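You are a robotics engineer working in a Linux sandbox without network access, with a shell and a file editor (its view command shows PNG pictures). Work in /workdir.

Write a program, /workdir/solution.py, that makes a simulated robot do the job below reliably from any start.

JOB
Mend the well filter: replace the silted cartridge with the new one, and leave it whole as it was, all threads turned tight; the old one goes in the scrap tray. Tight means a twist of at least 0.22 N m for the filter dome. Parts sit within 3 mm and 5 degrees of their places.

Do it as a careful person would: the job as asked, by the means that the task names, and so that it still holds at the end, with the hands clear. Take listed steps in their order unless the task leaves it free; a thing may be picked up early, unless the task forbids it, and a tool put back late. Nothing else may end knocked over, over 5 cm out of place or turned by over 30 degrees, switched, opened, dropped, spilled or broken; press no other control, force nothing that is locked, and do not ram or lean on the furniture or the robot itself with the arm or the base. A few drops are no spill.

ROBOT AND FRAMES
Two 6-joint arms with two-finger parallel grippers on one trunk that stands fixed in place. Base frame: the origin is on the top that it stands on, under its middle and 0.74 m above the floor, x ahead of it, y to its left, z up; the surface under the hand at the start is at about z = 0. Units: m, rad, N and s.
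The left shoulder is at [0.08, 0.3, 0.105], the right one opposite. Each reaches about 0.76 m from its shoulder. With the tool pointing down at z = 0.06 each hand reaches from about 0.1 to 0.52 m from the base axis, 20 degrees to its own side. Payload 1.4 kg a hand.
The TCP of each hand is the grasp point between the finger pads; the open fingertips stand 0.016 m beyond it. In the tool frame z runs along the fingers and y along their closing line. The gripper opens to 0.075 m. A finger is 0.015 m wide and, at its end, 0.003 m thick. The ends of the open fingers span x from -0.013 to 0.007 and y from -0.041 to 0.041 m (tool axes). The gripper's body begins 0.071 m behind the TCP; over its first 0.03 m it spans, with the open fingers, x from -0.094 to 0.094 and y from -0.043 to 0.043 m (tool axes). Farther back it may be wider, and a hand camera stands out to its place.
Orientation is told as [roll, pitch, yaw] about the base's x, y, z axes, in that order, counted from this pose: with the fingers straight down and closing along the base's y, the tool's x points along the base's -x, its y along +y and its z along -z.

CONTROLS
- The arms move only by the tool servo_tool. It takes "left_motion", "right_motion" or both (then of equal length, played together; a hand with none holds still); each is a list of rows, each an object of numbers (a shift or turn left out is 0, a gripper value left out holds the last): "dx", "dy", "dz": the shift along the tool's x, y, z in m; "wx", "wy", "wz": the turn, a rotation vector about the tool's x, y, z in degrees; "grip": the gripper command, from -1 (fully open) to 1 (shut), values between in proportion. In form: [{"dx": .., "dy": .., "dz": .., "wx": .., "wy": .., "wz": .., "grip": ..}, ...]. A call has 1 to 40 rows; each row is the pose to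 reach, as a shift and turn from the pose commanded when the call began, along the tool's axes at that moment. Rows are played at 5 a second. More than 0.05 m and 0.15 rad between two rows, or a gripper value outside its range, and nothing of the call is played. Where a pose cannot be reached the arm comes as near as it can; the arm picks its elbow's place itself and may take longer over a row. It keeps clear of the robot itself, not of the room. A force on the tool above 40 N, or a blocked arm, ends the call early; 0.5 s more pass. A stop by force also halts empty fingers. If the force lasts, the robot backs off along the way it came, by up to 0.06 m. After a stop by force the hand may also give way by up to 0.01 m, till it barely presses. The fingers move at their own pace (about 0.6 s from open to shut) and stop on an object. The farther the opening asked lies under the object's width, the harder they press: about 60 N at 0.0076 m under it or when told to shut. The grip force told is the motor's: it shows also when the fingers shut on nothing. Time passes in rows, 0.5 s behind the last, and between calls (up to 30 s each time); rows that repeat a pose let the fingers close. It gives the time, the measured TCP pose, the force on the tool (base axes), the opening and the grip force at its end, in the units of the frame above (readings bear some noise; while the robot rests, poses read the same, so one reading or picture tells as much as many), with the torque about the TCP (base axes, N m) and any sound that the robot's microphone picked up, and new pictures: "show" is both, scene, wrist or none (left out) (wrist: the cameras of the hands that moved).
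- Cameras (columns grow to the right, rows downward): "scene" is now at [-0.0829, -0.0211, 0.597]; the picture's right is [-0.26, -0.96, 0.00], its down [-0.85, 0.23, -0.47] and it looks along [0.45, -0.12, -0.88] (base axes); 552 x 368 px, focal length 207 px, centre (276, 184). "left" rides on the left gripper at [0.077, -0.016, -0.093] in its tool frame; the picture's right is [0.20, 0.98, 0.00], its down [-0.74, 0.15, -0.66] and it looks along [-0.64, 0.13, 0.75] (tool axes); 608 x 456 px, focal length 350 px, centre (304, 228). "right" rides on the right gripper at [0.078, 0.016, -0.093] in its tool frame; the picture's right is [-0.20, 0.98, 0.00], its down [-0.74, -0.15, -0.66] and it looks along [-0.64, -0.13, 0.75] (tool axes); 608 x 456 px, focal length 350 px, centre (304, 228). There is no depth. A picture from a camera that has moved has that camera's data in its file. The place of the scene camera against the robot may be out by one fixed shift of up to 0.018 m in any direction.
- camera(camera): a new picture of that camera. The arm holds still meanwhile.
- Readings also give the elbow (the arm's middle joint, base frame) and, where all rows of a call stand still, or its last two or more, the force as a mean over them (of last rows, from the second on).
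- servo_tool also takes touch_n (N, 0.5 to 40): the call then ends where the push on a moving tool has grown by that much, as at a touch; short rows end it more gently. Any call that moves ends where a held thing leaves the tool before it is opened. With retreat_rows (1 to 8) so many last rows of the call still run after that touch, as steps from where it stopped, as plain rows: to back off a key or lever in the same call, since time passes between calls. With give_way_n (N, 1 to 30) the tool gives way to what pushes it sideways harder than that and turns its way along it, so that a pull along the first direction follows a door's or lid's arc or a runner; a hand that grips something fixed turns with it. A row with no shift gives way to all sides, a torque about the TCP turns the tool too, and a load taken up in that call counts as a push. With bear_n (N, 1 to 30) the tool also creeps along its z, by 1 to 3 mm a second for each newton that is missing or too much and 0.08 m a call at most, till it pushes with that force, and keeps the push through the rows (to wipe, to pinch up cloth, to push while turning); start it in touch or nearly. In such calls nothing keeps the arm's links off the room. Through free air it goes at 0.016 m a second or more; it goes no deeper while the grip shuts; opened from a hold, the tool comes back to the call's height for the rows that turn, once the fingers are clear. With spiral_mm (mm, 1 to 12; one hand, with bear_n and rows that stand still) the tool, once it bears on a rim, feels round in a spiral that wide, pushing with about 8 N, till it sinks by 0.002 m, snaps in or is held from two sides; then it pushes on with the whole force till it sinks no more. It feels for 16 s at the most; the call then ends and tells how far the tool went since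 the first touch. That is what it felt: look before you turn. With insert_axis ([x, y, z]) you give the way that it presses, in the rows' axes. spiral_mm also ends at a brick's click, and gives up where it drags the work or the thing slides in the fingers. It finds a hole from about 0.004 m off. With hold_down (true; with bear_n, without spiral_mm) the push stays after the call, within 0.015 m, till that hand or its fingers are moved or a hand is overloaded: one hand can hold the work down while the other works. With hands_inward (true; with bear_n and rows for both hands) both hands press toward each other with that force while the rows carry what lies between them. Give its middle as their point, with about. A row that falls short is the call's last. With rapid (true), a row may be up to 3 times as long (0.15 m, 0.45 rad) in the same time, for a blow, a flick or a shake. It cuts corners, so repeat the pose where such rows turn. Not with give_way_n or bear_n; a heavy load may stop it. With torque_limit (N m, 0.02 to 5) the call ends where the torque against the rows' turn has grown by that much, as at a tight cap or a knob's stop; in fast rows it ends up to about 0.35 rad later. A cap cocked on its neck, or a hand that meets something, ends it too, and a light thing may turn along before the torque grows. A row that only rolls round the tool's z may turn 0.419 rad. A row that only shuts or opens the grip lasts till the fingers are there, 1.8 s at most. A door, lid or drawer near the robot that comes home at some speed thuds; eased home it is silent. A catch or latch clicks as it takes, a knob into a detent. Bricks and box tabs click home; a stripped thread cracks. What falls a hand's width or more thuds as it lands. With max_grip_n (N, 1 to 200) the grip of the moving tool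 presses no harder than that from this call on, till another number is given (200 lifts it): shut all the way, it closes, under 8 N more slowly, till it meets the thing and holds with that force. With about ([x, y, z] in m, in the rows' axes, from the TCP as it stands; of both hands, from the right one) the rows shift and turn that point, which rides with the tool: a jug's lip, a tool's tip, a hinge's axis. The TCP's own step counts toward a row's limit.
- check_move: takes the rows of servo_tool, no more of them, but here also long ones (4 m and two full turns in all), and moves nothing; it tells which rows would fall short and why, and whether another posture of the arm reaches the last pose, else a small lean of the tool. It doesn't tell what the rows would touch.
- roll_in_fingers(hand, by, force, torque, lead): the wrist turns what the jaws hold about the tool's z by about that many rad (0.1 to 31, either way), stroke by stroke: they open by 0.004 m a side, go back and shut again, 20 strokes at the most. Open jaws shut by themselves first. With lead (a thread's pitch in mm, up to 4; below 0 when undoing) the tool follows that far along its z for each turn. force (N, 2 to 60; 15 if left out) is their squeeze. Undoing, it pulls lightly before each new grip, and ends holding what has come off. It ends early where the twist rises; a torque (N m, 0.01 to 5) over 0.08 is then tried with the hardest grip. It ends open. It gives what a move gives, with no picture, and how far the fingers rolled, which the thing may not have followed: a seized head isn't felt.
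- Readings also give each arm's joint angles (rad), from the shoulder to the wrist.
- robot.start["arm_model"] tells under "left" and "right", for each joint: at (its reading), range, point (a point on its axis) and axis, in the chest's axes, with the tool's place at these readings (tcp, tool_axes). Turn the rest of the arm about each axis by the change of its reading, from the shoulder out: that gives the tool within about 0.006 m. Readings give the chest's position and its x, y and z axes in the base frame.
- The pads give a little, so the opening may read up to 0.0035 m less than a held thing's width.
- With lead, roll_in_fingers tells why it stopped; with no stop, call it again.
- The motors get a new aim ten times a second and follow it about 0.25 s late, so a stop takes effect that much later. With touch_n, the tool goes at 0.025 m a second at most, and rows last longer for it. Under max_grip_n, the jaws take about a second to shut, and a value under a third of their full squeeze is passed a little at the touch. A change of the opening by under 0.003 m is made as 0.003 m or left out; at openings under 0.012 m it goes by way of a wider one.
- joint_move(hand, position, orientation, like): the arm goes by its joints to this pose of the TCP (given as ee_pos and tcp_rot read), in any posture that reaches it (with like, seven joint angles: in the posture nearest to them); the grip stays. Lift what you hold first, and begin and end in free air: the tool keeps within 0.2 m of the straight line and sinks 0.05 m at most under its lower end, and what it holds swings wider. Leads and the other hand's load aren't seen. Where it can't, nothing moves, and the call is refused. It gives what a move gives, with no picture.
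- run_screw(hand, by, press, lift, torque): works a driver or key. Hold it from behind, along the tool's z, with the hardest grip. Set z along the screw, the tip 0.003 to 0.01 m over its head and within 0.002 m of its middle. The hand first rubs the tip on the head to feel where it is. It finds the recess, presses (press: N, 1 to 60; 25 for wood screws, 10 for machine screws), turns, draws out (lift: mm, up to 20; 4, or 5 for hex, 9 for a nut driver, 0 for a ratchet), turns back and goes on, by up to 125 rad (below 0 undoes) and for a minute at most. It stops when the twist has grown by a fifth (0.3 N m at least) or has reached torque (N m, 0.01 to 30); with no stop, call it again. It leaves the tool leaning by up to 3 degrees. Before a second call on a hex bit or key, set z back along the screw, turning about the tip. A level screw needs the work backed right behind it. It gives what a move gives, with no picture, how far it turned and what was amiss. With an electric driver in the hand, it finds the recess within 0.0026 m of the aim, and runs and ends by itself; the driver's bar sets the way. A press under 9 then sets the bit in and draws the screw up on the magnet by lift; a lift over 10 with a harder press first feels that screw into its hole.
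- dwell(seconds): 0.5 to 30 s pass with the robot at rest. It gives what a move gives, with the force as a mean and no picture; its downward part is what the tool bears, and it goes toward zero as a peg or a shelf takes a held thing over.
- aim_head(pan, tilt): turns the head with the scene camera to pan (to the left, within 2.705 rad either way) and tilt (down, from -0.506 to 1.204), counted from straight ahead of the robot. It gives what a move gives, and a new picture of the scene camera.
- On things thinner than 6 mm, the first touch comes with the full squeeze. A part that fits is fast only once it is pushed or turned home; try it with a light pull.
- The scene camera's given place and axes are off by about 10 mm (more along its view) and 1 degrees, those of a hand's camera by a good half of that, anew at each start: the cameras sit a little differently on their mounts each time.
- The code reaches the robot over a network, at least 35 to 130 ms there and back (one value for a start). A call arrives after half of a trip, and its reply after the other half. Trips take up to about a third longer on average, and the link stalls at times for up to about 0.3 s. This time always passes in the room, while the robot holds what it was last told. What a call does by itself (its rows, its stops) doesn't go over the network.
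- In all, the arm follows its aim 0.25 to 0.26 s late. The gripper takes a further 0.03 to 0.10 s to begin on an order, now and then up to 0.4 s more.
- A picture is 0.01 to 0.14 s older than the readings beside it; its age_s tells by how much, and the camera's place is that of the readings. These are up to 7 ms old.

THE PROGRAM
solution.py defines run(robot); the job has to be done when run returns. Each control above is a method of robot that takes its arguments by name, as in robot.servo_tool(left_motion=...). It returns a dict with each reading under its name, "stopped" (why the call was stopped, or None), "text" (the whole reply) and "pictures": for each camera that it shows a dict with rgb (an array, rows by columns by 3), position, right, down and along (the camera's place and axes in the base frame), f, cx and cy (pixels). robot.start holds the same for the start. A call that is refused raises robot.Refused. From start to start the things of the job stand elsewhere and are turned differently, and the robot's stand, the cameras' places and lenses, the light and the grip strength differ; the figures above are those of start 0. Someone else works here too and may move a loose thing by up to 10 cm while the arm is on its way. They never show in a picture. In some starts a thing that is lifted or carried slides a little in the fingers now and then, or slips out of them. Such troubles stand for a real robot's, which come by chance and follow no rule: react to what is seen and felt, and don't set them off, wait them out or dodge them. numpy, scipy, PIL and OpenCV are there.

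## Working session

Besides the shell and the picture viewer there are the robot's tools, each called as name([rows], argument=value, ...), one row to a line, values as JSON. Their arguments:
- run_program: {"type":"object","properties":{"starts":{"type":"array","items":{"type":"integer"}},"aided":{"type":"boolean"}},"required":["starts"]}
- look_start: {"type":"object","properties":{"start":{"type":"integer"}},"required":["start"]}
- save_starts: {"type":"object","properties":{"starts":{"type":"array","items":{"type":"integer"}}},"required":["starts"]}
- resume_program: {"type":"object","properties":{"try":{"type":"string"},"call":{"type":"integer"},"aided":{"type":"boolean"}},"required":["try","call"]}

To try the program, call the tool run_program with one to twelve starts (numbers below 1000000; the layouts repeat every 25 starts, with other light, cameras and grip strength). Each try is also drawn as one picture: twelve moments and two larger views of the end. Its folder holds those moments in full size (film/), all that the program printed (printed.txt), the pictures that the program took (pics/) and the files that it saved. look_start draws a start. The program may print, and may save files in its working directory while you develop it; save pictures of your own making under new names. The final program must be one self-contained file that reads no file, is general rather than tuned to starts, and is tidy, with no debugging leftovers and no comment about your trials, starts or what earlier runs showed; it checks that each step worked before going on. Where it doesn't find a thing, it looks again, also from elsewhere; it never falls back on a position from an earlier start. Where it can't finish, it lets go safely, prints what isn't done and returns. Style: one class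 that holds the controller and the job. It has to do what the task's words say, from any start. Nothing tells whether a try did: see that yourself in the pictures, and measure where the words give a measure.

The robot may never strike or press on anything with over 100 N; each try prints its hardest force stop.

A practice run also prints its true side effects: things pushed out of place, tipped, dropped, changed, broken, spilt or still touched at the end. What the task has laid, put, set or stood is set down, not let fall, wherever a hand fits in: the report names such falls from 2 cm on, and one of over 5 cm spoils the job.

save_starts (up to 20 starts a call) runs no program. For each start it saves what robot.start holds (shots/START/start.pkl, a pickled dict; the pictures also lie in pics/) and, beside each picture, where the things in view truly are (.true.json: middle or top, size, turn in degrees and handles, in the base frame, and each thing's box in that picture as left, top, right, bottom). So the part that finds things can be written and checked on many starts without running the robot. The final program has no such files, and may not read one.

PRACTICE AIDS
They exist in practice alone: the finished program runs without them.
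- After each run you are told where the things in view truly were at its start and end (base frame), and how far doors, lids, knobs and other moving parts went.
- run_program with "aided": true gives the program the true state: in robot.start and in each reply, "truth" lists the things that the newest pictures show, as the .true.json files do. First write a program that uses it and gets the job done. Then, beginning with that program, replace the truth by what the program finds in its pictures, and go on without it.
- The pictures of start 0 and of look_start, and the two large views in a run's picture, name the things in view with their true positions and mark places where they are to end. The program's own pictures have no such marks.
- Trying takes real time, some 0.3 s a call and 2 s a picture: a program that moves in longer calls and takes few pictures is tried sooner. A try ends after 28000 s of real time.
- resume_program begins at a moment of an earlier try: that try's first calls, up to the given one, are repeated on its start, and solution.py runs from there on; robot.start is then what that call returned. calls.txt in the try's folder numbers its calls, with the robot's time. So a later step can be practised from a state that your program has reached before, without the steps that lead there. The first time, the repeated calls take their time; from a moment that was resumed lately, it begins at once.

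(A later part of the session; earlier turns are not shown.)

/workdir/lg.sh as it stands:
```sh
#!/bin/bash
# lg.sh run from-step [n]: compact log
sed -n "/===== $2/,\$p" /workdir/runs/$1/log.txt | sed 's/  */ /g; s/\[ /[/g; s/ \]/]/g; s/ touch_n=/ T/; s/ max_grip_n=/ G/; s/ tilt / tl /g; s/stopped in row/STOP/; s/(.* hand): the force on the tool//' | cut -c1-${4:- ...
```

run_program(starts=[25,27,29,40,47,38,31,46,30,39,43,48], aided=true)

```text
start 25: the program ran to its end; ended at 355 s after 218 calls; force stops 0; side effects: wf silted is still touched; picture: runs/024_start25/film.png
truly, at the start (base frame, m): new cartridge middle [0.073, -0.091, 0.035], turned -170.0 degrees; wire screen middle [0.25, 0.1, 0.071], turned -90.0 degrees; filter dome middle [0.25, 0.1, 0.102], turned -90.0 degrees; scrap top [0.27, -0.29, 0.004], turned -90.0 degrees; scrap tray middle [0.27, -0.29, 0.018], turned -90.0 degrees; leaflet middle [0.568, 0.021, 0.133], turned -106.0 degrees; seal grease box middle [0.665, -0.64, 0.028], turned -75.0 degrees
truly, at the end (base frame, m): new cartridge middle [0.073, -0.091, 0.035], turned -170.0 degrees; wire screen middle [0.339, 0.311, 0.031], turned -43.0 degrees; sealing bung middle [0.34, 0.312, 0.066], turned -42.0 degrees; filter dome middle [0.099, 0.071, 0.049], turned -76.0 degrees; silted cartridge middle [0.326, -0.296, 0.171], turned -150.0 degrees; scrap top [0.27, -0.29, 0.004], turned -90.0 degrees; scrap tray middle [0.27, -0.29, 0.018], turned -90.0 degrees; leaflet middle [0.568, 0.021, 0.133], turned -106.0 degrees
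Stopped because the old cartridge doesn't go into its place. Not done: scrap_old_cartridge, fit_new_cartridge, refit_screen, refit_dome, turn_back, tighten
calls 218 real 694

start 27: the program ran to its end; ended at 649 s after 341 calls; force stops 0; side effects: none; picture: runs/024_start27/film.png
truly, at the start (base frame, m): new cartridge middle [0.355, -0.348, 0.035], turned 86.0 degrees; wire screen middle [0.212, -0.212, 0.071], turned -45.0 degrees; filter dome middle [0.212, -0.212, 0.102], turned -45.0 degrees; scrap top [0.502, -0.474, 0.004], turned -45.0 degrees; leaflet middle [0.464, -0.139, 0.133], turned -39.0 degrees; scrap tray middle [0.502, -0.474, 0.018], turned -45.0 degrees
truly, at the end (base frame, m): wire screen middle [0.212, -0.211, 0.071], turned -51.0 degrees; filter dome middle [0.212, -0.212, 0.102], turned -62.0 degrees; silted cartridge middle [0.457, -0.462, 0.039], turned -131.0 degrees; leaflet middle [0.464, -0.139, 0.133], turned -39.0 degrees; scrap tray middle [0.502, -0.474, 0.018], turned -45.0 degrees
calls 341 real 1082

start 29: the program ran to its end; ended at 5 s after 3 calls; force stops 0; side effects: none; picture: runs/024_start29/film.png
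truly, at the start (base frame, m): new cartridge middle [0.334, 0.124, 0.035], turned 77.0 degrees; wire screen middle [0.212, 0.212, 0.071], turned 45.0 degrees; filter dome middle [0.212, 0.212, 0.102], turned 45.0 degrees; scrap top [0.474, 0.502, 0.004], turned 45.0 degrees; scrap tray middle [0.474, 0.502, 0.018], turned 45.0 degrees
truly, at the end (base frame, m): new cartridge middle [0.334, 0.124, 0.035], turned 77.0 degrees; wire screen middle [0.212, 0.212, 0.071], turned 45.0 degrees; filter dome middle [0.212, 0.212, 0.102], turned 45.0 degrees; scrap top [0.474, 0.502, 0.004], turned 45.0 degrees; scrap tray middle [0.474, 0.502, 0.018], turned 45.0 degrees; leaflet middle [-0.015, 0.505, 0.133], turned 48.0 degrees
Stopped because the hand's camera doesn't make out the filter. Not done: survey, unscrew, remove_dome, remove_screen, scrap_old_cartridge, fit_new_cartridge, refit_screen, refit_dome, turn_back, tighten
calls 3 real 43

start 40: the program ran to its end; ended at 235 s after 126 calls; force stops 0; side effects: none; picture: runs/024_start40/film.png
truly, at the start (base frame, m): new cartridge middle [0.319, 0.386, 0.035], turned 40.0 degrees; wire screen middle [0.389, 0.318, 0.071], turned -135.0 degrees; sealing bung middle [0.389, 0.318, 0.106], turned -135.0 degrees; filter dome middle [0.389, 0.318, 0.102], turned -135.0 degrees; silted cartridge middle [0.389, 0.318, 0.063], turned -135.0 degrees; scrap top [0.214, 0.1, 0.004], turned 126.0 degrees; scrap tray middle [0.214, 0.1, 0.018], turned 126.0 degrees; leaflet middle [0.569, 0.02, 0.133], turned -148.0 degrees
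truly, at the end (base frame, m): new cartridge middle [0.319, 0.386, 0.035], turned 40.0 degrees; wire screen middle [0.389, 0.318, 0.071], turned -135.0 degrees; sealing bung middle [0.389, 0.318, 0.106], turned -135.0 degrees; filter dome middle [0.39, 0.15, 0.049], turned -23.0 degrees; silted cartridge middle [0.389, 0.318, 0.063], turned -135.0 degrees; scrap top [0.214, 0.1, 0.004], turned 126.0 degrees; scrap tray middle [0.214, 0.1, 0.018], turned 126.0 degrees; leaflet middle [0.569, 0.02, 0.133], turned -148.0 degrees
Stopped because there is no room to set the screen down. Not done: remove_screen, scrap_old_cartridge, fit_new_cartridge, refit_screen, refit_dome, turn_back, tighten
calls 126 real 456

start 47: the program ran to its end; ended at 624 s after 355 calls; force stops 0; side effects: none; picture: runs/024_start47/film.png
truly, at the start (base frame, m): new cartridge middle [0.324, 0.051, 0.035], turned 137.0 degrees; wire screen middle [0.2, 0.15, 0.071], turned -90.0 degrees; filter dome middle [0.2, 0.15, 0.102], turned -90.0 degrees; scrap top [0.22, -0.24, 0.004], turned -90.0 degrees; leaflet middle [0.517, 0.148, 0.133], turned -79.0 degrees; scrap tray middle [0.22, -0.24, 0.018], turned -90.0 degrees; seal grease box middle [0.615, -0.59, 0.028], turned -75.0 degrees
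truly, at the end (base frame, m): wire screen middle [0.2, 0.151, 0.071], turned -90.0 degrees; filter dome middle [0.2, 0.15, 0.102], turned -108.0 degrees; silted cartridge middle [0.238, -0.19, 0.039], turned -160.0 degrees; scrap top [0.22, -0.24, 0.004], turned -90.0 degrees; scrap tray middle [0.22, -0.24, 0.018], turned -90.0 degrees; leaflet middle [0.517, 0.148, 0.133], turned -79.0 degrees; seal grease box middle [0.615, -0.59, 0.028], turned -75.0 degrees
calls 355 real 1075

start 38: the program ran to its end; ended at 299 s after 187 calls; force stops 0; side effects: wf silted is still touched; picture: runs/024_start38/film.png
truly, at the start (base frame, m): new cartridge middle [0.438, -0.327, 0.035], turned 163.0 degrees; wire screen middle [0.283, -0.212, 0.071], turned -45.0 degrees; filter dome middle [0.283, -0.212, 0.102], turned -41.0 degrees; scrap top [0.573, -0.474, 0.004], turned -45.0 degrees; leaflet middle [0.475, -0.101, 0.133], turned -50.0 degrees; scrap tray middle [0.573, -0.474, 0.018], turned -45.0 degrees
truly, at the end (base frame, m): new cartridge middle [0.438, -0.327, 0.035], turned 163.0 degrees; wire screen middle [0.151, 0.04, 0.031], turned 0.0 degrees; sealing bung middle [0.151, 0.039, 0.066], turned 0.0 degrees; filter dome middle [0.327, -0.423, 0.049], turned -18.0 degrees; silted cartridge middle [0.345, -0.332, 0.184], turned -74.0 degrees; scrap top [0.573, -0.474, 0.004], turned -45.0 degrees; leaflet middle [0.475, -0.101, 0.133], turned -50.0 degrees; scrap tray middle [0.573, -0.474, 0.018], turned -45.0 degrees
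Stopped because the old cartridge doesn't go into its place. Not done: scrap_old_cartridge, fit_new_cartridge, refit_screen, refit_dome, turn_back, tighten
calls 187 real 577

start 31: the program ran to its end; ended at 622 s after 354 calls; force stops 0; side effects: none; picture: runs/024_start31/film.png
truly, at the start (base frame, m): new cartridge middle [0.474, -0.278, 0.035], turned 120.0 degrees; wire screen middle [0.247, -0.177, 0.071], turned -45.0 degrees; filter dome middle [0.247, -0.177, 0.102], turned -45.0 degrees; scrap tray middle [0.537, -0.438, 0.018], turned -45.0 degrees; leaflet middle [0.486, 0.008, 0.133], turned -41.0 degrees
truly, at the end (base frame, m): wire screen middle [0.248, -0.177, 0.071], turned -45.0 degrees; filter dome middle [0.247, -0.177, 0.102], turned 29.0 degrees; silted cartridge middle [0.496, -0.425, 0.039], turned -109.0 degrees; scrap tray middle [0.537, -0.438, 0.018], turned -45.0 degrees; leaflet middle [0.486, 0.008, 0.133], turned -41.0 degrees
calls 354 real 1030

start 46: the program ran to its end; ended at 398 s after 253 calls; force stops 0; side effects: none; picture: runs/024_start46/film.png
truly, at the start (base frame, m): new cartridge middle [0.124, -0.012, 0.035], turned 46.0 degrees; wire screen middle [0.25, 0.1, 0.071], turned -90.0 degrees; filter dome middle [0.25, 0.1, 0.102], turned -90.0 degrees; scrap top [0.27, -0.29, 0.004], turned -90.0 degrees; scrap tray middle [0.27, -0.29, 0.018], turned -90.0 degrees; leaflet middle [0.536, 0.077, 0.133], turned -85.0 degrees; seal grease box middle [0.665, -0.64, 0.028], turned -75.0 degrees
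truly, at the end (base frame, m): new cartridge middle [0.25, 0.099, 0.063], turned 33.0 degrees; wire screen middle [0.239, -0.08, 0.031], turned -112.0 degrees; sealing bung middle [0.24, -0.08, 0.066], turned -106.0 degrees; filter dome middle [0.341, 0.398, 0.049], turned 22.0 degrees; silted cartridge middle [0.285, -0.235, 0.039], turned -139.0 degrees; scrap top [0.27, -0.29, 0.004], turned -90.0 degrees; scrap tray middle [0.27, -0.29, 0.018], turned -90.0 degrees; leaflet middle [0.536, 0.077, 0.133], turned -85.0 degrees
Stopped because the screen slipped out. Not done: refit_screen, refit_dome, turn_back, tighten
calls 253 real 707

start 30: the program ran to its end; ended at 442 s after 297 calls; force stops 0; side effects: wf screen is still touched; picture: runs/024_start30/film.png
truly, at the start (base frame, m): new cartridge middle [0.402, -0.3, 0.035], turned 156.0 degrees; wire screen middle [0.247, -0.177, 0.071], turned -45.0 degrees; filter dome middle [0.247, -0.177, 0.102], turned -45.0 degrees; scrap top [0.537, -0.438, 0.004], turned -45.0 degrees; scrap tray middle [0.537, -0.438, 0.018], turned -45.0 degrees; leaflet middle [0.513, 0.016, 0.133], turned -60.0 degrees
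truly, at the end (base frame, m): new cartridge middle [0.248, -0.176, 0.063], turned -160.0 degrees; wire screen middle [0.352, -0.31, 0.188], turned -75.0 degrees; sealing bung middle [0.347, -0.31, 0.224], turned -75.0 degrees; filter dome middle [0.289, -0.388, 0.049], turned -19.0 degrees; silted cartridge middle [0.487, -0.428, 0.039], turned -94.0 degrees; scrap tray middle [0.537, -0.438, 0.018], turned -45.0 degrees; leaflet middle [0.513, 0.016, 0.133], turned -60.0 degrees
Stopped because the screen doesn't go into its place. Not done: refit_screen, refit_dome, turn_back, tighten
calls 297 real 933

start 39: the program ran to its end; ended at 291 s after 176 calls; force stops 0; side effects: wf screen is still touched; picture: runs/024_start39/film.png
truly, at the start (base frame, m): new cartridge middle [0.239, -0.369, 0.035], turned 46.0 degrees; wire screen middle [0.247, -0.177, 0.071], turned -45.0 degrees; filter dome middle [0.247, -0.177, 0.102], turned -45.0 degrees; scrap top [0.537, -0.438, 0.004], turned -45.0 degrees; scrap tray middle [0.537, -0.438, 0.018], turned -45.0 degrees; leaflet middle [0.584, -0.111, 0.133], turned -37.0 degrees
truly, at the end (base frame, m): new cartridge middle [0.239, -0.369, 0.035], turned 46.0 degrees; wire screen middle [0.347, -0.283, 0.186], turned -75.0 degrees; sealing bung middle [0.339, -0.284, 0.22], turned -75.0 degrees; filter dome middle [0.288, -0.004, 0.049], turned 50.0 degrees; silted cartridge middle [0.248, -0.176, 0.063], turned -45.0 degrees; scrap top [0.537, -0.438, 0.004], turned -45.0 degrees; leaflet middle [0.584, -0.111, 0.133], turned -37.0 degrees; scrap tray middle [0.537, -0.438, 0.018], turned -45.0 degrees
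Stopped because the screen doesn't go into its place. Not done: remove_screen, scrap_old_cartridge, fit_new_cartridge, refit_screen, refit_dome, turn_back, tighten
calls 176 real 619

start 43: the program ran to its end; ended at 596 s after 342 calls; force stops 0; side effects: none; picture: runs/024_start43/film.png
truly, at the start (base frame, m): new cartridge middle [0.497, -0.208, 0.035], turned 24.0 degrees; wire screen middle [0.247, -0.177, 0.071], turned -45.0 degrees; filter dome middle [0.247, -0.177, 0.102], turned -45.0 degrees; scrap tray middle [0.537, -0.438, 0.018], turned -45.0 degrees; leaflet middle [0.521, 0.027, 0.133], turned -37.0 degrees
truly, at the end (base frame, m): wire screen middle [0.249, -0.176, 0.071], turned -44.0 degrees; filter dome middle [0.247, -0.177, 0.102], turned -61.0 degrees; silted cartridge middle [0.498, -0.427, 0.039], turned -77.0 degrees; scrap tray middle [0.537, -0.438, 0.018], turned -45.0 degrees; leaflet middle [0.521, 0.027, 0.133], turned -37.0 degrees
calls 342 real 1042

start 48: the program ran to its end; ended at 483 s after 285 calls; force stops 0; side effects: none; picture: runs/024_start48/film.png
truly, at the start (base frame, m): new cartridge middle [0.098, 0.064, 0.035], turned -157.0 degrees; wire screen middle [0.25, 0.1, 0.071], turned -90.0 degrees; filter dome middle [0.25, 0.1, 0.102], turned -90.0 degrees; silted cartridge middle [0.25, 0.1, 0.063], turned -90.0 degrees; scrap top [0.27, -0.29, 0.004], turned -90.0 degrees; scrap tray middle [0.27, -0.29, 0.018], turned -90.0 degrees; leaflet middle [0.571, -0.056, 0.133], turned -96.0 degrees; seal grease box middle [0.665, -0.64, 0.028], turned -75.0 degrees
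truly, at the end (base frame, m): wire screen middle [0.249, 0.1, 0.071], turned -90.0 degrees; sealing bung middle [0.249, 0.101, 0.106], turned -90.0 degrees; filter dome middle [0.25, 0.1, 0.111], turned -44.0 degrees; silted cartridge middle [0.299, -0.298, 0.039], turned -155.0 degrees; scrap top [0.27, -0.29, 0.004], turned -90.0 degrees; scrap tray middle [0.27, -0.29, 0.018], turned -90.0 degrees; leaflet middle [0.571, -0.056, 0.133], turned -96.0 degrees
Stopped because a pose is out of the arm's reach. Not done: turn_back, tighten
calls 285 real 853
```

```bash
cd /workdir; ./lg.sh 024_start25 scrap_old 45 150; echo; ./lg.sh 024_start38 scrap_old 40 150 | tail -22
```

```text
144 ===== scrap_old_cartridge
144 TAKE old cartridge @[294.5 -294.2 4.] [515s]
144 plan -> (right 0.279 1.077)
145 t=256 l n=11 [73.6 202. 211.6] yaw 0 tl 16.6 F [5 0 5] Mz 0.05 w 0.0751 
145 CALIBRATE [520s]
146 t=261 r n=20 [-34.5 -63.9 204.1] yaw 62 tl 15.3 F [-1 -1 2] Mz 0.02 w 0.0751 
147 fit True {'finger': 0.77} tool [0. 0. 0.] moved 
147 search filter hand 0.74 [-21.3 2.5 0.] -90
147 fit True {'filter': 0.63, 'old ca': 0.5} tool [0.9 4.7 -3.3] moved [0. 0. 0.] 
148 t=264 r n=12 [14.2 -66.2 179.] yaw 101 tl 12.2 F [-3 -3 -1] Mz -0.02 w 0.0751 
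149 fit True {'filter': 0.53, 'old ca': 0.47} tool [0.3 -0.5 -0.4] moved [0. 0. 0.] 
150 t=267 r n=10 [41.5 -44. 180.1] yaw 132 tl 13.0 F [-5 -8 -6] Mz -0.04 w 0.0751 
151 fit True {'filter': 0.55, 'old ca': 0.48} tool [0. -0.8 0.] moved [0. 0. 0.] 
152 t=272 r n=17 [-34.3 -61.8 178.4] yaw 61 tl 24.7 F [3 6 4] Mz 0.06 w 0.0751 
153 fit True {'filter': 0.62, 'old ca': 0.49} tool [0.6 -0.5 -0.8] moved [0. 0. 0.] 
154 t=275 r n=12 [-63.1 -24. 182.4] yaw 22 tl 14.0 F [0 -1 -3] Mz 0.08 w 0.0751 
155 fit True {'filter': 0.67, 'old ca': 0.55} tool [0.6 -0.7 -0.9] moved [0. 0. 0.] 
156 t=278 r n=10 [-61.1 7. 177.4] yaw -8 tl 14.7 F [2 8 4] Mz 0.06 w 0.0751 
157 fit True {'filter': 0.62, 'old ca': 0.45} tool [0. 0.5 -0.3] moved [0. 0. 0.] 
158 t=282 r n=17 [-18.1 -34.6 190.5] yaw 62 tl 15.2 F [2 9 5] Mz -0.11 w 0.0751 
159 fit True {'filter': 0.66, 'old ca': 0.5} tool [-0.5 0.3 -0.4] moved [0. 0. 0.] 
160 t=284 r n=7 [-17. -28.1 147.5] yaw 62 tl 15.9 F [4 8 4] Mz -0.03 w 0.0751 
161 fit True {'filter': 0.65, 'old ca': 0.45} tool [0.8 -0.2 -0.2] moved [-0. 0.3 -0.2] err[-1. -1.3 0.9] tl 0.3/0
162 t=286 r n=2 [-0.5 0.2 130.3] yaw 62 tl 16.6 F [-4 -8 -3] Mz -0.06 w 0.0751 
162 GRASP old cartridge @[273.5 97.8 86.9] [569s]
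163 t=287 r n=5 T12 [-0.7 -1.1 114.6] yaw 62 tl 16.5 F [-4 -5 -3] Mz -0.03 w 0.0751 
164 t=289 r n=5 T12 [-1.8 -3.1 100.9] yaw 62 tl 15.7 F [4 7 3] Mz -0.02 w 0.0751 
165 t=290 r n=5 T12 [-0.6 -0.4 88.9] yaw 62 tl 16.1 F [0 2 3] Mz -0.07 w 0.0751 
166 t=291 r n=1 [-1. -1.3 85.6] yaw 62 tl 15.9 F [1 5 3] Mz -0.07 w 0.0751 
167 t=292 r n=1 [-0.9 -0.8 85.7] yaw 62 tl 16.1 F [-1 -1 -1] Mz -0.07 w 0.0751 
168 t=293 r n=1 [-0.8 -1.2 85.5] yaw 62 tl 16.2 F [3 9 2] Mz -0.06 w 0.0751 
169 t=294 r n=1 [-0.6 -1.2 85.7] yaw 62 tl 16.2 F [2 6 0] Mz -0.07 w 0.0751 
170 t=295 r n=1 [-1.1 -0.8 86.2] yaw 62 tl 16.3 F [0 1 -3] Mz -0.06 w 0.0751 
171 t=297 r n=4 G45 [-0.8 -0.4 87.8] yaw 62 tl 16.6 F [2 5 1] Mz -0.03 w 0.047 
172 skip old cartridge err[-0. -1.3 0.9] tl 0.3/0
173 t=298 r n=4 [-1.8 -0.5 99.8] yaw 62 tl 16.7 F [0 -1 -3] Mz -0.02 w 0.047 <old err[-1. -1.3 0.9] tl 0.2/0>
174 t=300 r n=4 [0.3 -0.6 113.6] yaw 62 tl 16.7 F [-5 -8 -5] Mz -0.06 w 0.047 <old err[0.1 -1.5 -0.4] tl 0.2/0>
175 t=301 r n=4 [-1.3 -1.2 123.3] yaw 62 tl 16.6 F [-6 -9 -6] Mz -0.03 w 0.047 <old err[-0.5 -1.1 -0.6] tl 0.3/0>
176 t=303 r n=4 [-0.9 -0. 135.4] yaw 62 tl 16.6 F [-4 -10 -6] Mz 0.02 w 0.047 <old err[-1.1 -0.9 -0.5] tl 0.3/0>
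176 PUT old cartridge @[294.5 -294.2 4.] tray [593s]
176 BRING old cartridge @[294.5 -294.2 4.] [593s]
177 skip old cartridge err[-1.1 -0.9 -0.5] tl 0.3/0
178 t=309 r n=25 [14.4 -392.7 101.] yaw 31 tl 16.0 F [2 0 0] Mz -0.06 w 0.047 <old err[-7.7 -1.6 16.] tl 0.9/4>
179 skip old cartridge err[-7.7 -1.6 16.] tl 0.9/4
179 bring -> 0.548

150 t=262 r n=3 [-0.1 -1. 134.7] yaw 28 tl 18.6 F [-3 -1 -5] Mz -0.01 w 0.046 <old err[-0.4 0.7 0.2] tl 0.5/0>
150 PUT old cartridge @[523.6 -438.7 4.] tray [504s]
150 BRING old cartridge @[523.6 -438.7 4.] [504s]
151 skip old cartridge err[-0.4 0.7 0.2] tl 0.5/0
152 t=267 r n=20 [228.3 -262.2 104.7] yaw -17 tl 19.5 F [-12 4 -4] Mz 0.08 w 0.046 <old err[16.9 16.6 -3.8] tl 0.5/1>
153 skip old cartridge err[16.9 16.6 -3.8] tl 0.5/1
153 bring -> -0.291
153 LOWER old cartridge @[523.6 -438.7 4.] -0.291 [516s]
154 t=268 r n=2 [232.6 -257.7 97.7] yaw -17 tl 18.6 F [-5 1 -1] Mz 0.05 w 0.046 <old err[16.4 16.4 -3.8] tl 0.5/0>
155 t=269 r n=1 [231.4 -257.8 98.4] yaw -17 tl 18.4 F [8 -2 2] Mz 0.05 w 0.046 <old err[17.1 16.1 -3.1] tl 0.7/0>
156 t=270 r n=1 [231.3 -257.9 98.2] yaw -17 tl 18.3 F [-8 2 -3] Mz 0.05 w 0.046 <old err[17. 16. -3.3] tl 0.8/0>
157 t=271 r n=1 [230.8 -257.7 97.1] yaw -17 tl 18.2 F [1 0 1] Mz 0.05 w 0.046 <old err[16.4 16.3 -3.4] tl 0.9/0>
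158 t=271 r n=1 [230.7 -257.6 97.] yaw -17 tl 18.1 F [2 -2 2] Mz 0.05 w 0.046 <old err[16.3 16.4 -3.5] tl 1.0/0>
159 t=273 r n=4 T8 [232.2 -257.8 84.9] yaw -17 tl 17.9 F [-6 2 -4] Mz 0.0 w 0.046 <old err[16.7 16.3 -3.6] tl 1.1/0> STOP 4  changed by as much as was
159 lower -> False
160 t=274 r n=4 [230.9 -257.9 97.2] yaw -17 tl 18.0 F [-13 5 -5] Mz -0.04 w 0.046 <old err[16.5 16.1 -3.3] tl 1.1/0>
161 t=276 r n=3 [232.8 -257.8 103.4] yaw -17 tl 18.3 F [7 -3 2] Mz 0.02 w 0.046 <old err[17.4 16.3 -3.1] tl 0.8/0>
162 skip old cartridge err[17.4 16.3 -3.1] tl 0.8/0
162 LOWER old cartridge @[523.6 -438.7 4.] -0.291 [533s]
163 t=276 r n=1 [229.8 -257.5 98.3] yaw -17 tl 18.4 F [12 -4 3] Mz -0.04 w 0.046 <old err[16.4 15.4 -2.2] tl 0.7/0>
164 t=277 r n=1 [237.9 -260. 105.3] yaw -17 tl 20.5 F [-8 4 -2] Mz -0.02 w 0.046 <old err[16.6 16.4 -4.2] tl 1.5/2>
165 t=278 r n=1 [231.4 -257.8 97.] yaw -17 tl 18.7 F [10 -4 2] Mz 0.0 w 0.046 <old err[16.2 16.3 -2.5] tl 0.4/0>
```

```bash
cd /workdir && ./lg.sh 024_start46 refit_screen 45 150; echo; ./lg.sh 024_start30 refit_screen 42 150 | tail -30; echo;  ./lg.sh 024_start39 remove_screen 40 150 | tail -30
```

```text
237 ===== refit_screen
237 TAKE screen @[243.5 115.2 40.] [669s]
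237 plan -> (right 0.279 0.979)
238 t=373 r n=12 [-42.7 -205.1 112.6] yaw 57 tl 16.1 F [1 1 3] Mz -0.04 w 0.075 
239 search screen hand 0.98 [-27.5 -184.6 0.] 0
239 fit True {'filter': 0.57, 'bung': 0.65, 'screen': 0.31} tool [-0.3 0.7 0.8] moved [-2.1 0.1 0.] err[-2.1 -2.4 -0.5] tl 0.0/0
240 t=375 r n=2 [-31.9 -186.2 89.9] yaw 56 tl 15.6 F [-1 -3 -2] Mz 0.06 w 0.075 
240 GRASP screen @[213.9 -69.3 50.] [675s]
241 t=376 r n=5 T12 [-28.6 -182.3 76.3] yaw 56 tl 16.1 F [1 -1 3] Mz 0.03 w 0.075 
242 t=378 r n=5 T12 [-30.7 -185.9 63.3] yaw 56 tl 15.9 F [2 3 2] Mz 0.04 w 0.075 
243 t=379 r n=5 T12 [-27.3 -184.4 51.1] yaw 57 tl 16.3 F [-2 1 2] Mz -0.06 w 0.075 
244 t=380 r n=1 [-30.3 -183.4 49.4] yaw 56 tl 16.0 F [2 2 2] Mz 0.05 w 0.075 
245 t=381 r n=1 [-30.6 -184.3 49.6] yaw 56 tl 16.1 F [4 4 1] Mz 0.05 w 0.075 
246 t=382 r n=4 G50 [-30.9 -183.8 49.6] yaw 55 tl 16.1 F [1 1 0] Mz 0.05 w 0.0546 
247 skip screen err[-1.1 -2.4 -0.5] tl 0.0/0
248 t=384 r n=4 [-30.5 -184.3 61.4] yaw 55 tl 15.8 F [0 0 -4] Mz 0.0 w 0.0546 <scre err[-0.8 -3. 0.3] tl 0.4/0>
249 t=386 r n=5 [-31. -184.9 72.2] yaw 55 tl 16.3 F [0 0 -5] Mz 0.02 w 0.0546 <scre err[-1.1 -2.4 0.1] tl 0.2/0>
249 PUT screen @[243.5 115.2 40.] filter [693s]
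249 BRING screen @[243.5 115.2 40.] [693s]
250 skip screen err[-1.1 -2.4 0.1] tl 0.2/0
251 t=388 r n=17 [-31.7 -184.5 151.3] yaw 56 tl 16.2 F [-1 0 0] Mz 0.04 w 0.0 <scre err[-19.8 -5.2 101.2] tl 0.1/0> STOP 5 (right hand): the held thin
251 travel -> False
252 t=392 r n=13 [-2.4 1.9 161.1] yaw 66 tl 17.3 F [-1 -4 -2] Mz 0.02 w 0.0 <scre err[9.7 181.8 111.] tl 1.1/0>
253 t=398 r n=27 [106.8 -416.1 207.2] yaw 0 tl 16.7 F [6 0 4] Mz -0.08 w 0.0 <scre err[117.7 -237.7 157.1] tl 0.7/0>

224 t=350 r n=1 [-84.2 213. 50.7] yaw 73 tl 10.5 F [-2 -8 -2] Mz 0.06 w 0.0745 
225 t=350 r n=1 [-84.4 211.3 49.7] yaw 73 tl 10.3 F [1 5 1] Mz 0.0 w 0.0745 
226 t=352 r n=4 G50 [-84.4 210. 48.7] yaw 73 tl 10.0 F [0 2 0] Mz 0.05 w 0.0551 
227 skip screen err[-2.8 -0.4 -0.5] tl 0.0/0
228 t=354 r n=4 [-84.6 209. 60.1] yaw 73 tl 9.8 F [1 0 -4] Mz 0.05 w 0.0551 <scre err[-3. 0.6 -0.1] tl 0.2/0>
229 t=355 r n=5 [-84.2 210. 72.8] yaw 73 tl 9.8 F [0 2 -4] Mz 0.03 w 0.0551 <scre err[-2.7 -0.4 0.6] tl 0.2/0>
229 PUT screen @[250.7 -167. 40.] filter [695s]
229 BRING screen @[250.7 -167. 40.] [695s]
230 skip screen err[-2.7 -0.4 0.6] tl 0.2/0
231 t=360 r n=18 [-1.3 -1.1 158.9] yaw 35 tl 9.9 F [2 4 2] Mz -0.06 w 0.0543 <scre err[-2.7 -1.6 4.7] tl 0.1/2>
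232 skip screen err[-2.7 -1.6 4.7] tl 0.1/2
232 bring -> 0.609
232 LOWER screen @[250.7 -167. 40.] 0.609 [707s]
233 t=361 r n=2 [-0.3 -0.6 154.5] yaw 35 tl 10.4 F [1 1 2] Mz 0.01 w 0.0543 <scre err[-2.7 -1.9 5.3] tl 0.4/2>
234 t=362 r n=1 [0. -0.1 153.2] yaw 35 tl 10.2 F [0 0 1] Mz 0.05 w 0.0543 <scre err[-3.4 -1.5 5.] tl 0.3/2>
235 t=362 r n=1 [-0.7 0.1 153.1] yaw 35 tl 10.2 F [3 1 1] Mz 0.07 w 0.0543 <scre err[-3.1 -1.3 4.9] tl 0.2/2>
236 t=363 r n=1 [-1.4 -1.4 153.8] yaw 34 tl 10.6 F [3 3 2] Mz 0.07 w 0.0543 <scre err[-2.7 -1.7 5.6] tl 0.6/2>
237 t=364 r n=4 T8 [-2.4 -1.8 143.3] yaw 35 tl 10.2 F [3 2 2] Mz 0.02 w 0.0543 <scre err[-2.8 -1.2 5.1] tl 0.3/2>
238 t=366 r n=4 T8 [-2.1 -2.2 132.6] yaw 34 tl 10.2 F [0 0 2] Mz 0.03 w 0.0543 <scre err[-2.5 -1.6 5.4] tl 0.3/2>
239 t=367 r n=4 T8 [-2.7 -1.1 121.5] yaw 35 tl 10.0 F [0 -1 3] Mz 0.04 w 0.0543 <scre err[-3.1 -1.5 5.3] tl 0.1/2>
240 t=369 r n=4 T8 [-1.9 -1.5 110.2] yaw 35 tl 9.9 F [-1 0 2] Mz 0.03 w 0.0543 <scre err[-2.4 -2. 5.] tl 0.1/2>
241 t=370 r n=4 T8 [-2. -1.3 98.4] yaw 35 tl 9.9 F [3 2 2] Mz -0.01 w 0.0543 <scre err[-2.5 -1.8 5.2] tl 0.1/2>
242 t=372 r n=4 T8 [-1.9 -1.7 94.2] yaw 35 tl 9.4 F [-2 -1 1] Mz -0.01 w 0.0543 <scre err[-2.5 -2.2 5.] tl 0.6/1> STOP 4  changed by as much as was as
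242 lower -> False
243 t=373 r n=5 [-1.9 -1.8 106.9] yaw 35 tl 9.2 F [0 0 -4] Mz 0.02 w 0.0543 <scre err[-2.5 -1.3 5.7] tl 0.9/1>
244 t=375 r n=5 [-1.8 -1.3 119.6] yaw 35 tl 9.4 F [0 0 -3] Mz 0.02 w 0.0543 <scre err[-3.5 -1.8 5.4] tl 0.6/1>
245 t=376 r n=5 [-2.6 -2. 132.4] yaw 35 tl 9.4 F [0 1 -4] Mz -0.02 w 0.0543 <scre err[-3.3 -1.5 5.2] tl 0.6/1>
246 t=378 r n=5 [-1.6 -2.1 146.2] yaw 34 tl 9.6 F [-3 -2 -5] Mz 0.0 w 0.0543 <scre err[-3.2 -1.5 5.] tl 0.5/1>
247 t=379 r n=5 [-1.6 -1.6 158.9] yaw 35 tl 9.7 F [-2 -2 -4] Mz -0.02 w 0.0543 <scre err[-3.2 -2.1 4.7] tl 0.4/2>
248 skip screen err[-3.2 -2.1 4.7] tl 0.4/2

121 t=228 r n=5 T12 [-1.2 0.5 89.8] yaw 28 tl 10.1 F [3 0 2] Mz 0.06 w 0.075 
122 t=229 r n=1 [1.3 -0.4 91.1] yaw 29 tl 10.3 F [-4 -2 -3] Mz -0.05 w 0.075 
123 t=230 r n=1 [-2.1 -2. 89.1] yaw 29 tl 9.6 F [5 2 1] Mz -0.03 w 0.075 
124 t=230 r n=1 [0.1 0.6 90.8] yaw 29 tl 9.9 F [-3 -3 -3] Mz -0.02 w 0.075 
125 t=232 r n=4 G50 [0.9 0.5 91.] yaw 29 tl 9.6 F [-4 -3 0] Mz 0.02 w 0.0542 
126 skip screen err[-0.1 -1.3 -0.3] tl 0.2/0
127 t=234 r n=4 [1.6 0.9 101.] yaw 29 tl 9.7 F [-1 0 -4] Mz 0.0 w 0.0542 <scre err[-0.4 -0.9 0.6] tl 0.2/0>
128 t=235 r n=5 [1.2 0.2 114.7] yaw 29 tl 9.6 F [0 0 -3] Mz -0.01 w 0.0542 <scre err[0.1 -1.6 0.3] tl 0.2/0>
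129 t=236 r n=4 [1.5 -0.6 125.1] yaw 29 tl 9.7 F [0 1 -4] Mz -0.03 w 0.0542 <scre err[-0.5 -1.3 0.7] tl 0.1/0>
130 t=238 r n=5 [0.6 1.4 140.3] yaw 29 tl 10.0 F [-4 -4 -4] Mz -0.03 w 0.0542 <scre err[-1.3 -0.3 -0.] tl 0.3/0>
131 t=239 r n=3 [1. 0.8 149.3] yaw 29 tl 9.8 F [-4 -3 -4] Mz 0.0 w 0.0542 <scre err[-0.9 -1. -0.1] tl 0.2/0>
132 t=241 r n=4 [0.6 0.2 160.8] yaw 29 tl 9.6 F [-4 -2 -4] Mz -0.05 w 0.0542 <scre err[-1.4 -1.6 0.5] tl 0.2/0>
132 PUT screen @[360.2 -343.6 0.] None [486s]
132 BRING screen @[360.2 -343.6 0.] [486s]
133 skip screen err[-1.4 -1.6 0.5] tl 0.2/0
134 t=244 r n=15 [104.2 -149.6 73.] yaw -9 tl 9.1 F [-3 0 -1] Mz 0.0 w 0.0542 <scre err[-1.1 0.2 2.6] tl 0.7/2>
135 skip screen err[-1.1 0.2 2.6] tl 0.7/2
135 bring -> -0.144
135 LOWER screen @[360.2 -343.6 0.] -0.144 [499s]
136 t=246 r n=1 [107.1 -147.5 70.5] yaw -8 tl 9.9 F [1 -1 1] Mz -0.04 w 0.0542 <scre err[-1.9 0.5 2.1] tl 0.4/3>
137 t=246 r n=1 [106.6 -149.6 69.3] yaw -8 tl 9.9 F [4 -1 2] Mz -0.06 w 0.0542 <scre err[-1.4 -0.6 2.9] tl 0.4/3>
138 t=247 r n=1 [106.6 -149.1 69.3] yaw -8 tl 9.9 F [4 0 1] Mz -0.01 w 0.0542 <scre err[-1.4 -0.1 2.9] tl 0.4/3>
139 t=248 r n=1 [106.6 -149.6 69.3] yaw -8 tl 10.0 F [5 0 -1] Mz -0.05 w 0.0542 <scre err[-1.3 -0.6 2.9] tl 0.5/3>
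140 t=249 r n=1 [106.5 -149.5 69.9] yaw -8 tl 10.1 F [3 0 -2] Mz -0.04 w 0.0542 <scre err[-1.4 -0.5 2.6] tl 0.6/3>
141 t=250 r n=4 T8 [104.5 -148.6 61.1] yaw -8 tl 10.0 F [2 1 2] Mz 0.03 w 0.0542 <scre err[-1.5 -0.6 2.7] tl 0.6/3>
142 t=252 r n=4 T8 [105.5 -149.1 54.5] yaw -8 tl 9.7 F [5 -2 4] Mz 0.04 w 0.0542 <scre err[-1.6 -0.2 2.1] tl 0.1/2> STOP 4  changed by as much as was 
143 t=253 r n=2 T6 [105.6 -149.1 54.5] yaw -8 tl 9.6 F [0 0 2] Mz 0.01 w 0.0542 <scre err[-1.5 -0.2 2.1] tl 0.2/2> STOP 2  changed by as much as was a
143 lower -> False
144 t=255 r n=4 [106.4 -148.4 63.6] yaw -8 tl 9.7 F [0 -1 -4] Mz 0.03 w 0.0542 <scre err[-1.8 0.5 3.2] tl 0.1/2>
145 t=256 r n=4 [105.1 -149.2 75.7] yaw -8 tl 9.4 F [-1 0 -4] Mz 0.0 w 0.0542 <scre err[-1.2 -0.3 3.3] tl 0.4/2>
```

```bash
cd /workdir && cat runs/024_start29/log.txt | cut -c1-150 | head -20; ./lg.sh 024_start48 turn_back 12 150; for r in 27 31; do echo; ./lg.sh 024_start$r refit_dome 200 170 | grep -v "n=1 \|T8\|T12\|n=4 \[" | sed -n '14,200p' | grep "fit\|twist\|====\|torque" | cut -c1-150; done
```

```text
0 ===== survey
1   t=2 l n=6 [349.2 299.3 208. ] yaw -0 tilt 16.6 F [ 4 -1  4] Mz 0.04 w 0.075 
2   t=4 r n=6 [ 350.6 -300.3  208.6] yaw 0 tilt 16.6 F [ 1  2 -2] Mz -0.03 w 0.075 
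3   search leaflet scene 0.39 [-15.  433.1   0. ] 140
3   search dome scene 0.6 [234. 206.  53.] 0
3   search filter scene 0.43 [240.2 203.5   0. ] 43
3 CALIBRATE [11s]
3 travel -> False
3 travel -> False
3 travel -> False
3 travel -> False
3 travel -> False
3 travel -> False
3 travel -> False
3 travel -> False
273 ===== turn_back
274 t=455 l n=1 [1.8 -1.9 176.3] yaw -48 tl 18.0 F [-3 3 -3] Mz 0.02 w 0.0749 
275 t=457 l n=7 [-1.8 0.1 179.7] yaw -48 tl 3.6 F [-4 6 -4] Mz -0.01 w 0.0749 
276 t=458 l n=2 [0.5 -1.3 169.2] yaw -48 tl 1.8 F [0 0 2] Mz -0.04 w 0.0749 
277 fit True {'filter': 0.71, 'dome': 0.56} tool [0.3 0.1 0.1] moved [-0. -0. -0.4] err[-0.2 -0.1 -0.9] tl 0.2/0 dyaw -0 true 42
277 fit True {'filter': 0.71, 'dome': 0.56} tool [-0. -0. 0.] moved [0. -0. -0.] err[-0.1 -0.1 -0.9] tl 0.1/0 dyaw -1 true 42
278 t=460 l n=3 [0.6 0.6 158.3] yaw -49 tl 0.2 F [-2 2 1] Mz 0.04 w 0.0749 
279 t=462 l n=4 G200 [0.5 -0.4 157.5] yaw -49 tl 0.2 F [-7 6 0] Mz 0.03 w 0.0125 
280 t=466 l n=14 [20.9 -10.7 158.8] yaw 43 tl 5.4 F [1 0 0] Mz 0.03 w 0.0 STOP 14 (left hand): the held thing left the tool; the commanded pose is now
280 twist -> 1.600
281 t=467 l n=2 [34.2 -18.5 160.3] yaw 43 tl 9.0 F [5 -4 3] Mz -0.06 w 0.0745 
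282 t=468 l n=1 [28.1 -12. 168.2] yaw 43 tl 7.4 F [-2 3 -5] Mz -0.01 w 0.0749 

248 fit True {'filter': 0.0, 'dome': 0.6} tool [-0. -0. 0.] moved [-0.3 -0.7 0.2] err[0.6 1. -0.5] tl 0.4/0 dyaw -0 true 123
250 fit True {'filter': 0.0, 'dome': 0.56} tool [0. -0. 0.] moved [-0.2 -0.1 0.] err[0.6 0.1 0.1] tl 0.1/0 dyaw -1 true 79
263 ===== turn_back
267 fit True {'filter': 0.61, 'dome': 0.63} tool [0.3 0.5 0.1] moved [-0.7 -0.1 0.2] err[-0.4 -0. -0.3] tl 0.4/0 dyaw -0 true 78
267 fit True {'filter': 0.61, 'dome': 0.63} tool [0. -0. 0.] moved [0.1 0. -0.] err[-0.3 0. -0.3] tl 0.4/0 dyaw 1 true 78
270 twist -> 1.543
274 fit True {'filter': 0.6, 'dome': 0.48} tool [-0.1 -0.1 0.1] moved [0. 0.2 0.] err[-0.1 0.1 -0.5] tl 0.2/0 dyaw -1 true 168
274 fit True {'filter': 0.59, 'dome': 0.47} tool [0. 0. 0.] moved [0. 0.1 0.1] err[-0. 0.1 -0.4] tl 0.2/0 dyaw 1 true 168
278 twist -> 3.120
282 fit True {'filter': 0.59, 'dome': 0.46} tool [-0.5 -0.2 -0.1] moved [0.2 -0.1 0.] err[-0.8 -0.2 -0.5] tl 0.2/0 dyaw -1 true -12
282 fit True {'filter': 0.59, 'dome': 0.45} tool [0. -0. -0.1] moved [0. -0. -0.1] err[-0.8 -0.2 -0.5] tl 0.2/0 dyaw -0 true -12
286 twist -> 0.197
288 ===== tighten
290 fit True {'filter': 0.63, 'dome': 0.54} tool [0.2 0.4 -0.1] moved [-0.1 0.2 -0.1] err[-0.2 0.5 -0.6] tl 0.3/0 dyaw 0 true -1
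290 fit True {'filter': 0.63, 'dome': 0.55} tool [-0. 0. -0.] moved [-0. 0. -0.1] err[-0.2 0.5 -0.6] tl 0.3/0 dyaw 1 true -1
295 t=519 r n=29 torque_limit=0.25 [-0.4 -0.1 157.8] yaw -57 tl 1.7 F [5 2 14] Mz 0.11 w 0.0123 
295 twist -> -3.351
299 fit True {'filter': 0.66, 'dome': 0.52} tool [0.1 -0. -0.2] moved [-0.2 0.1 0.1] err[-0.3 0.4 -0.1] tl 0.3/0 dyaw -0 true 168
299 fit True {'filter': 0.66, 'dome': 0.52} tool [0. 0. -0.] moved [0. 0. -0.] err[-0.3 0.4 -0.1] tl 0.3/0 dyaw -0 true 168
303 t=543 r n=28 torque_limit=0.25 [0.2 -0.4 155.7] yaw -56 tl 0.7 F [2 0 12] Mz 0.08 w 0.0126 
303 twist -> -3.129
307 fit True {'filter': 0.7, 'dome': 0.52} tool [-0.2 0.1 -0.1] moved [0.1 -0.1 0.3] err[-0. 0.1 -0.3] tl 0.4/0 dyaw -0 true -11
307 fit True {'filter': 0.66, 'dome': 0.5} tool [-0.1 0.1 -0.1] moved [-0. 0. -0.] err[-0.1 0.2 -0.3] tl 0.4/0 dyaw -0 true -11
311 t=567 r n=28 torque_limit=0.25 [-0.4 -0.4 154.6] yaw -56 tl 1.1 F [2 0 15] Mz 0.11 w 0.0123 
311 twist -> -3.151
315 fit True {'filter': 0.66, 'dome': 0.53} tool [0.2 0.5 -0.2] moved [0. -0.1 -0.] err[-0.1 0.2 0.1] tl 0.3/0 dyaw 0 true 168
315 fit True {'filter': 0.65, 'dome': 0.52} tool [-0. 0. -0.] moved [0. 0. -0.1] err[-0.1 0.2 0.1] tl 0.3/0 dyaw 1 true 168
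318 t=590 r n=28 torque_limit=0.25 [-0.4 -0.2 153.3] yaw -55 tl 0.6 F [-2 1 8] Mz 0.1 w 0.0123 
318 twist -> -3.138
322 fit True {'filter': 0.65, 'dome': 0.51} tool [-0.2 0.1 -0.1] moved [-0.1 0. -0.1] err[-0.3 0.2 -0.5] tl 0.3/0 dyaw 1 true -12
322 fit True {'filter': 0.65, 'dome': 0.5} tool [-0. -0. -0.] moved [-0. -0. -0.] err[-0.3 0.2 -0.6] tl 0.3/0 dyaw 1 true -12
325 t=611 r n=28 torque_limit=0.25 [-1.5 1. 151.] yaw -55 tl 0.4 F [2 0 1] Mz 0.08 w 0.0126 
325 twist -> -3.128
329 fit True {'filter': 0.65, 'dome': 0.49} tool [0.4 0.4 -0.1] moved [-0.1 0. 0.2] err[-0.2 0.2 0.1] tl 0.2/0 dyaw 0 true 169
329 fit True {'filter': 0.65, 'dome': 0.49} tool [0. 0. -0.] moved [0. 0. 0.] err[-0.2 0.2 0.1] tl 0.3/0 dyaw 0 true 169
333 t=634 r n=28 torque_limit=0.25 [-1. 1.1 150.3] yaw -53 tl 0.2 F [-4 -1 0] Mz -0.27 w 0.0123 STOP 28 (right hand): the torque grew by the amount as
333 twist -> -3.115
334 twist -> -0.010
335 twist -> -0.033
336 twist -> -0.053
337 twist -> -0.040
338 twist -> -0.026

245 fit True {'filter': 0.0, 'dome': 0.46} tool [0. 0. -0.] moved [-0.1 0.1 0.] err[-0.7 0.6 -0.2] tl 0.1/0 dyaw 0 true 30
247 fit True {'filter': 0.0, 'dome': 0.52} tool [-0. 0. -0.] moved [-0.1 0.1 -0.] err[-0.8 0.5 -0.8] tl 0.5/1 dyaw -0 true 75
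256 ===== turn_back
260 fit True {'filter': 0.78, 'dome': 0.57} tool [0.1 0. -0.] moved [-0.5 -0.2 0.3] err[-0.3 -0.2 -0.2] tl 0.3/0 dyaw -1 true 75
260 fit True {'filter': 0.78, 'dome': 0.56} tool [-0. 0. -0.] moved [0. -0. -0.] err[-0.3 -0.2 -0.2] tl 0.3/0 dyaw -0 true 75
263 twist -> 0.810
267 fit True {'filter': 0.81, 'dome': 0.57} tool [-0.1 0.6 -0.1] moved [-0. -0.6 0.2] err[0.1 -0.4 -0.3] tl 0.3/0 dyaw 44 true 77
267 fit True {'filter': 0.8, 'dome': 0.59} tool [-0.2 0.1 -0.] moved [-0.2 0.1 -0.] err[0. -0.4 -0.3] tl 0.3/0 dyaw 0 true 77
272 twist -> 0.669
276 fit True {'filter': 0.72, 'dome': 0.53} tool [-0.4 0.5 -0.3] moved [0.3 -0.4 0.1] err[0.2 -0.3 -0.4] tl 0.2/0 dyaw 39 true 77
276 fit True {'filter': 0.71, 'dome': 0.57} tool [-0.1 0.1 -0.] moved [-0. 0.2 -0.2] err[0.2 -0.2 -0.6] tl 0.1/0 dyaw -1 true 77
280 twist -> 0.719
284 fit True {'filter': 0.72, 'dome': 0.54} tool [-0.1 0.3 -0.] moved [0.2 -0.3 0.1] err[0.1 -0.2 -0.4] tl 0.1/0 dyaw 40 true 77
284 fit True {'filter': 0.71, 'dome': 0.58} tool [-0.1 0. 0.] moved [-0. 0.1 -0.1] err[0.2 -0.2 -0.5] tl 0.1/0 dyaw -0 true 77
289 twist -> 0.720
291 ===== tighten
293 fit True {'filter': 0.73, 'dome': 0.52} tool [-0.2 0.4 -0.1] moved [0.2 -0.5 0.] err[0.1 -0.4 -0.5] tl 0.1/0 dyaw 41 true 77
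293 fit True {'filter': 0.73, 'dome': 0.56} tool [-0.1 0.1 0.] moved [-0.1 0.1 -0.1] err[0.1 -0.3 -0.6] tl 0.0/0 dyaw -0 true 77
298 t=480 r n=14 torque_limit=0.25 [-0.1 -0.7 157.3] yaw -59 tl 0.1 F [2 4 -1] Mz 0.09 w 0.0125 
298 twist -> -1.578
302 fit True {'filter': 0.73, 'dome': 0.54} tool [0.3 0.3 -0.] moved [0.2 -0.5 0.1] err[0.2 -0.3 -0.3] tl 0.2/0 dyaw 1 true -14
302 fit True {'filter': 0.73, 'dome': 0.54} tool [0. 0. 0.] moved [0. -0. 0.] err[0.3 -0.3 -0.2] tl 0.3/0 dyaw 1 true -14
305 t=500 r n=28 torque_limit=0.25 [-0.2 0.7 156.3] yaw -59 tl 0.7 F [2 -1 4] Mz 0.1 w 0.0125 
305 twist -> -3.149
309 fit True {'filter': 0.73, 'dome': 0.54} tool [0.1 0.3 0.] moved [0.3 -0.3 -0.] err[0.3 -0.2 -0.8] tl 0.1/0 dyaw 1 true 165
309 fit True {'filter': 0.73, 'dome': 0.53} tool [0. 0. 0.] moved [0. -0.1 0.1] err[0.3 -0.2 -0.7] tl 0.2/0 dyaw 1 true 165
312 t=522 r n=28 torque_limit=0.25 [0.1 -0.3 155.] yaw -59 tl 0.2 F [3 2 4] Mz 0.12 w 0.0123 
312 twist -> -3.143
316 fit True {'filter': 0.69, 'dome': 0.61} tool [0.6 0.3 -0.] moved [0.3 -0.2 -0.1] err[0.2 -0.1 -0.3] tl 0.1/0 dyaw 1 true -15
316 fit True {'filter': 0.68, 'dome': 0.59} tool [0. -0. -0.] moved [0. -0.1 0.] err[0.2 -0.1 -0.3] tl 0.2/0 dyaw 0 true -15
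322 t=546 r n=28 torque_limit=0.25 [0.3 -1.2 153.5] yaw -60 tl 0.7 F [2 3 8] Mz 0.09 w 0.0123 
322 twist -> -3.141
326 fit True {'filter': 0.68, 'dome': 0.56} tool [0.5 0.1 -0.2] moved [0.1 -0.3 -0.] err[0.1 -0.1 -0.8] tl 0.2/0 dyaw 0 true 165
326 fit True {'filter': 0.67, 'dome': 0.55} tool [0. 0. -0.] moved [0. 0. -0.] err[0.1 -0.1 -0.9] tl 0.2/0 dyaw 1 true 165
330 t=568 r n=28 torque_limit=0.25 [0.5 -0.6 151.5] yaw -59 tl 0.6 F [3 1 1] Mz 0.11 w 0.0125 
330 twist -> -3.134
334 fit True {'filter': 0.7, 'dome': 0.55} tool [0.5 -0.1 -0.2] moved [0.2 -0.6 0.1] err[0.2 -0.2 -0.2] tl 0.4/0 dyaw 1 true -15
334 fit True {'filter': 0.7, 'dome': 0.54} tool [0. -0. 0.] moved [0. -0.1 0.] err[0.2 -0.3 -0.2] tl 0.4/0 dyaw 1 true -15
337 t=590 r n=28 torque_limit=0.25 [-0.2 0.4 150.5] yaw -59 tl 0.3 F [2 0 4] Mz 0.1 w 0.0123 
337 twist -> -3.138
341 fit True {'filter': 0.65, 'dome': 0.56} tool [0.3 -0.1 -0.1] moved [0.1 -0.4 0.] err[0. -0.2 -0.6] tl 0.2/0 dyaw 1 true 165
341 fit True {'filter': 0.63, 'dome': 0.56} tool [-0. -0. 0.] moved [0. -0. -0.] err[0. -0.2 -0.7] tl 0.2/0 dyaw 1 true 165
345 t=608 r n=28 torque_limit=0.25 [0.7 0.8 150.3] yaw 39 tl 0.4 F [0 0 2] Mz -0.15 w 0.0123 STOP 14 (right hand): the torque grew by the amount asked
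345 twist -> -1.423
346 twist -> -0.013
347 twist -> -0.031
348 twist -> -0.047
349 twist -> -0.058
350 twist -> -0.043
351 twist -> -0.021
```

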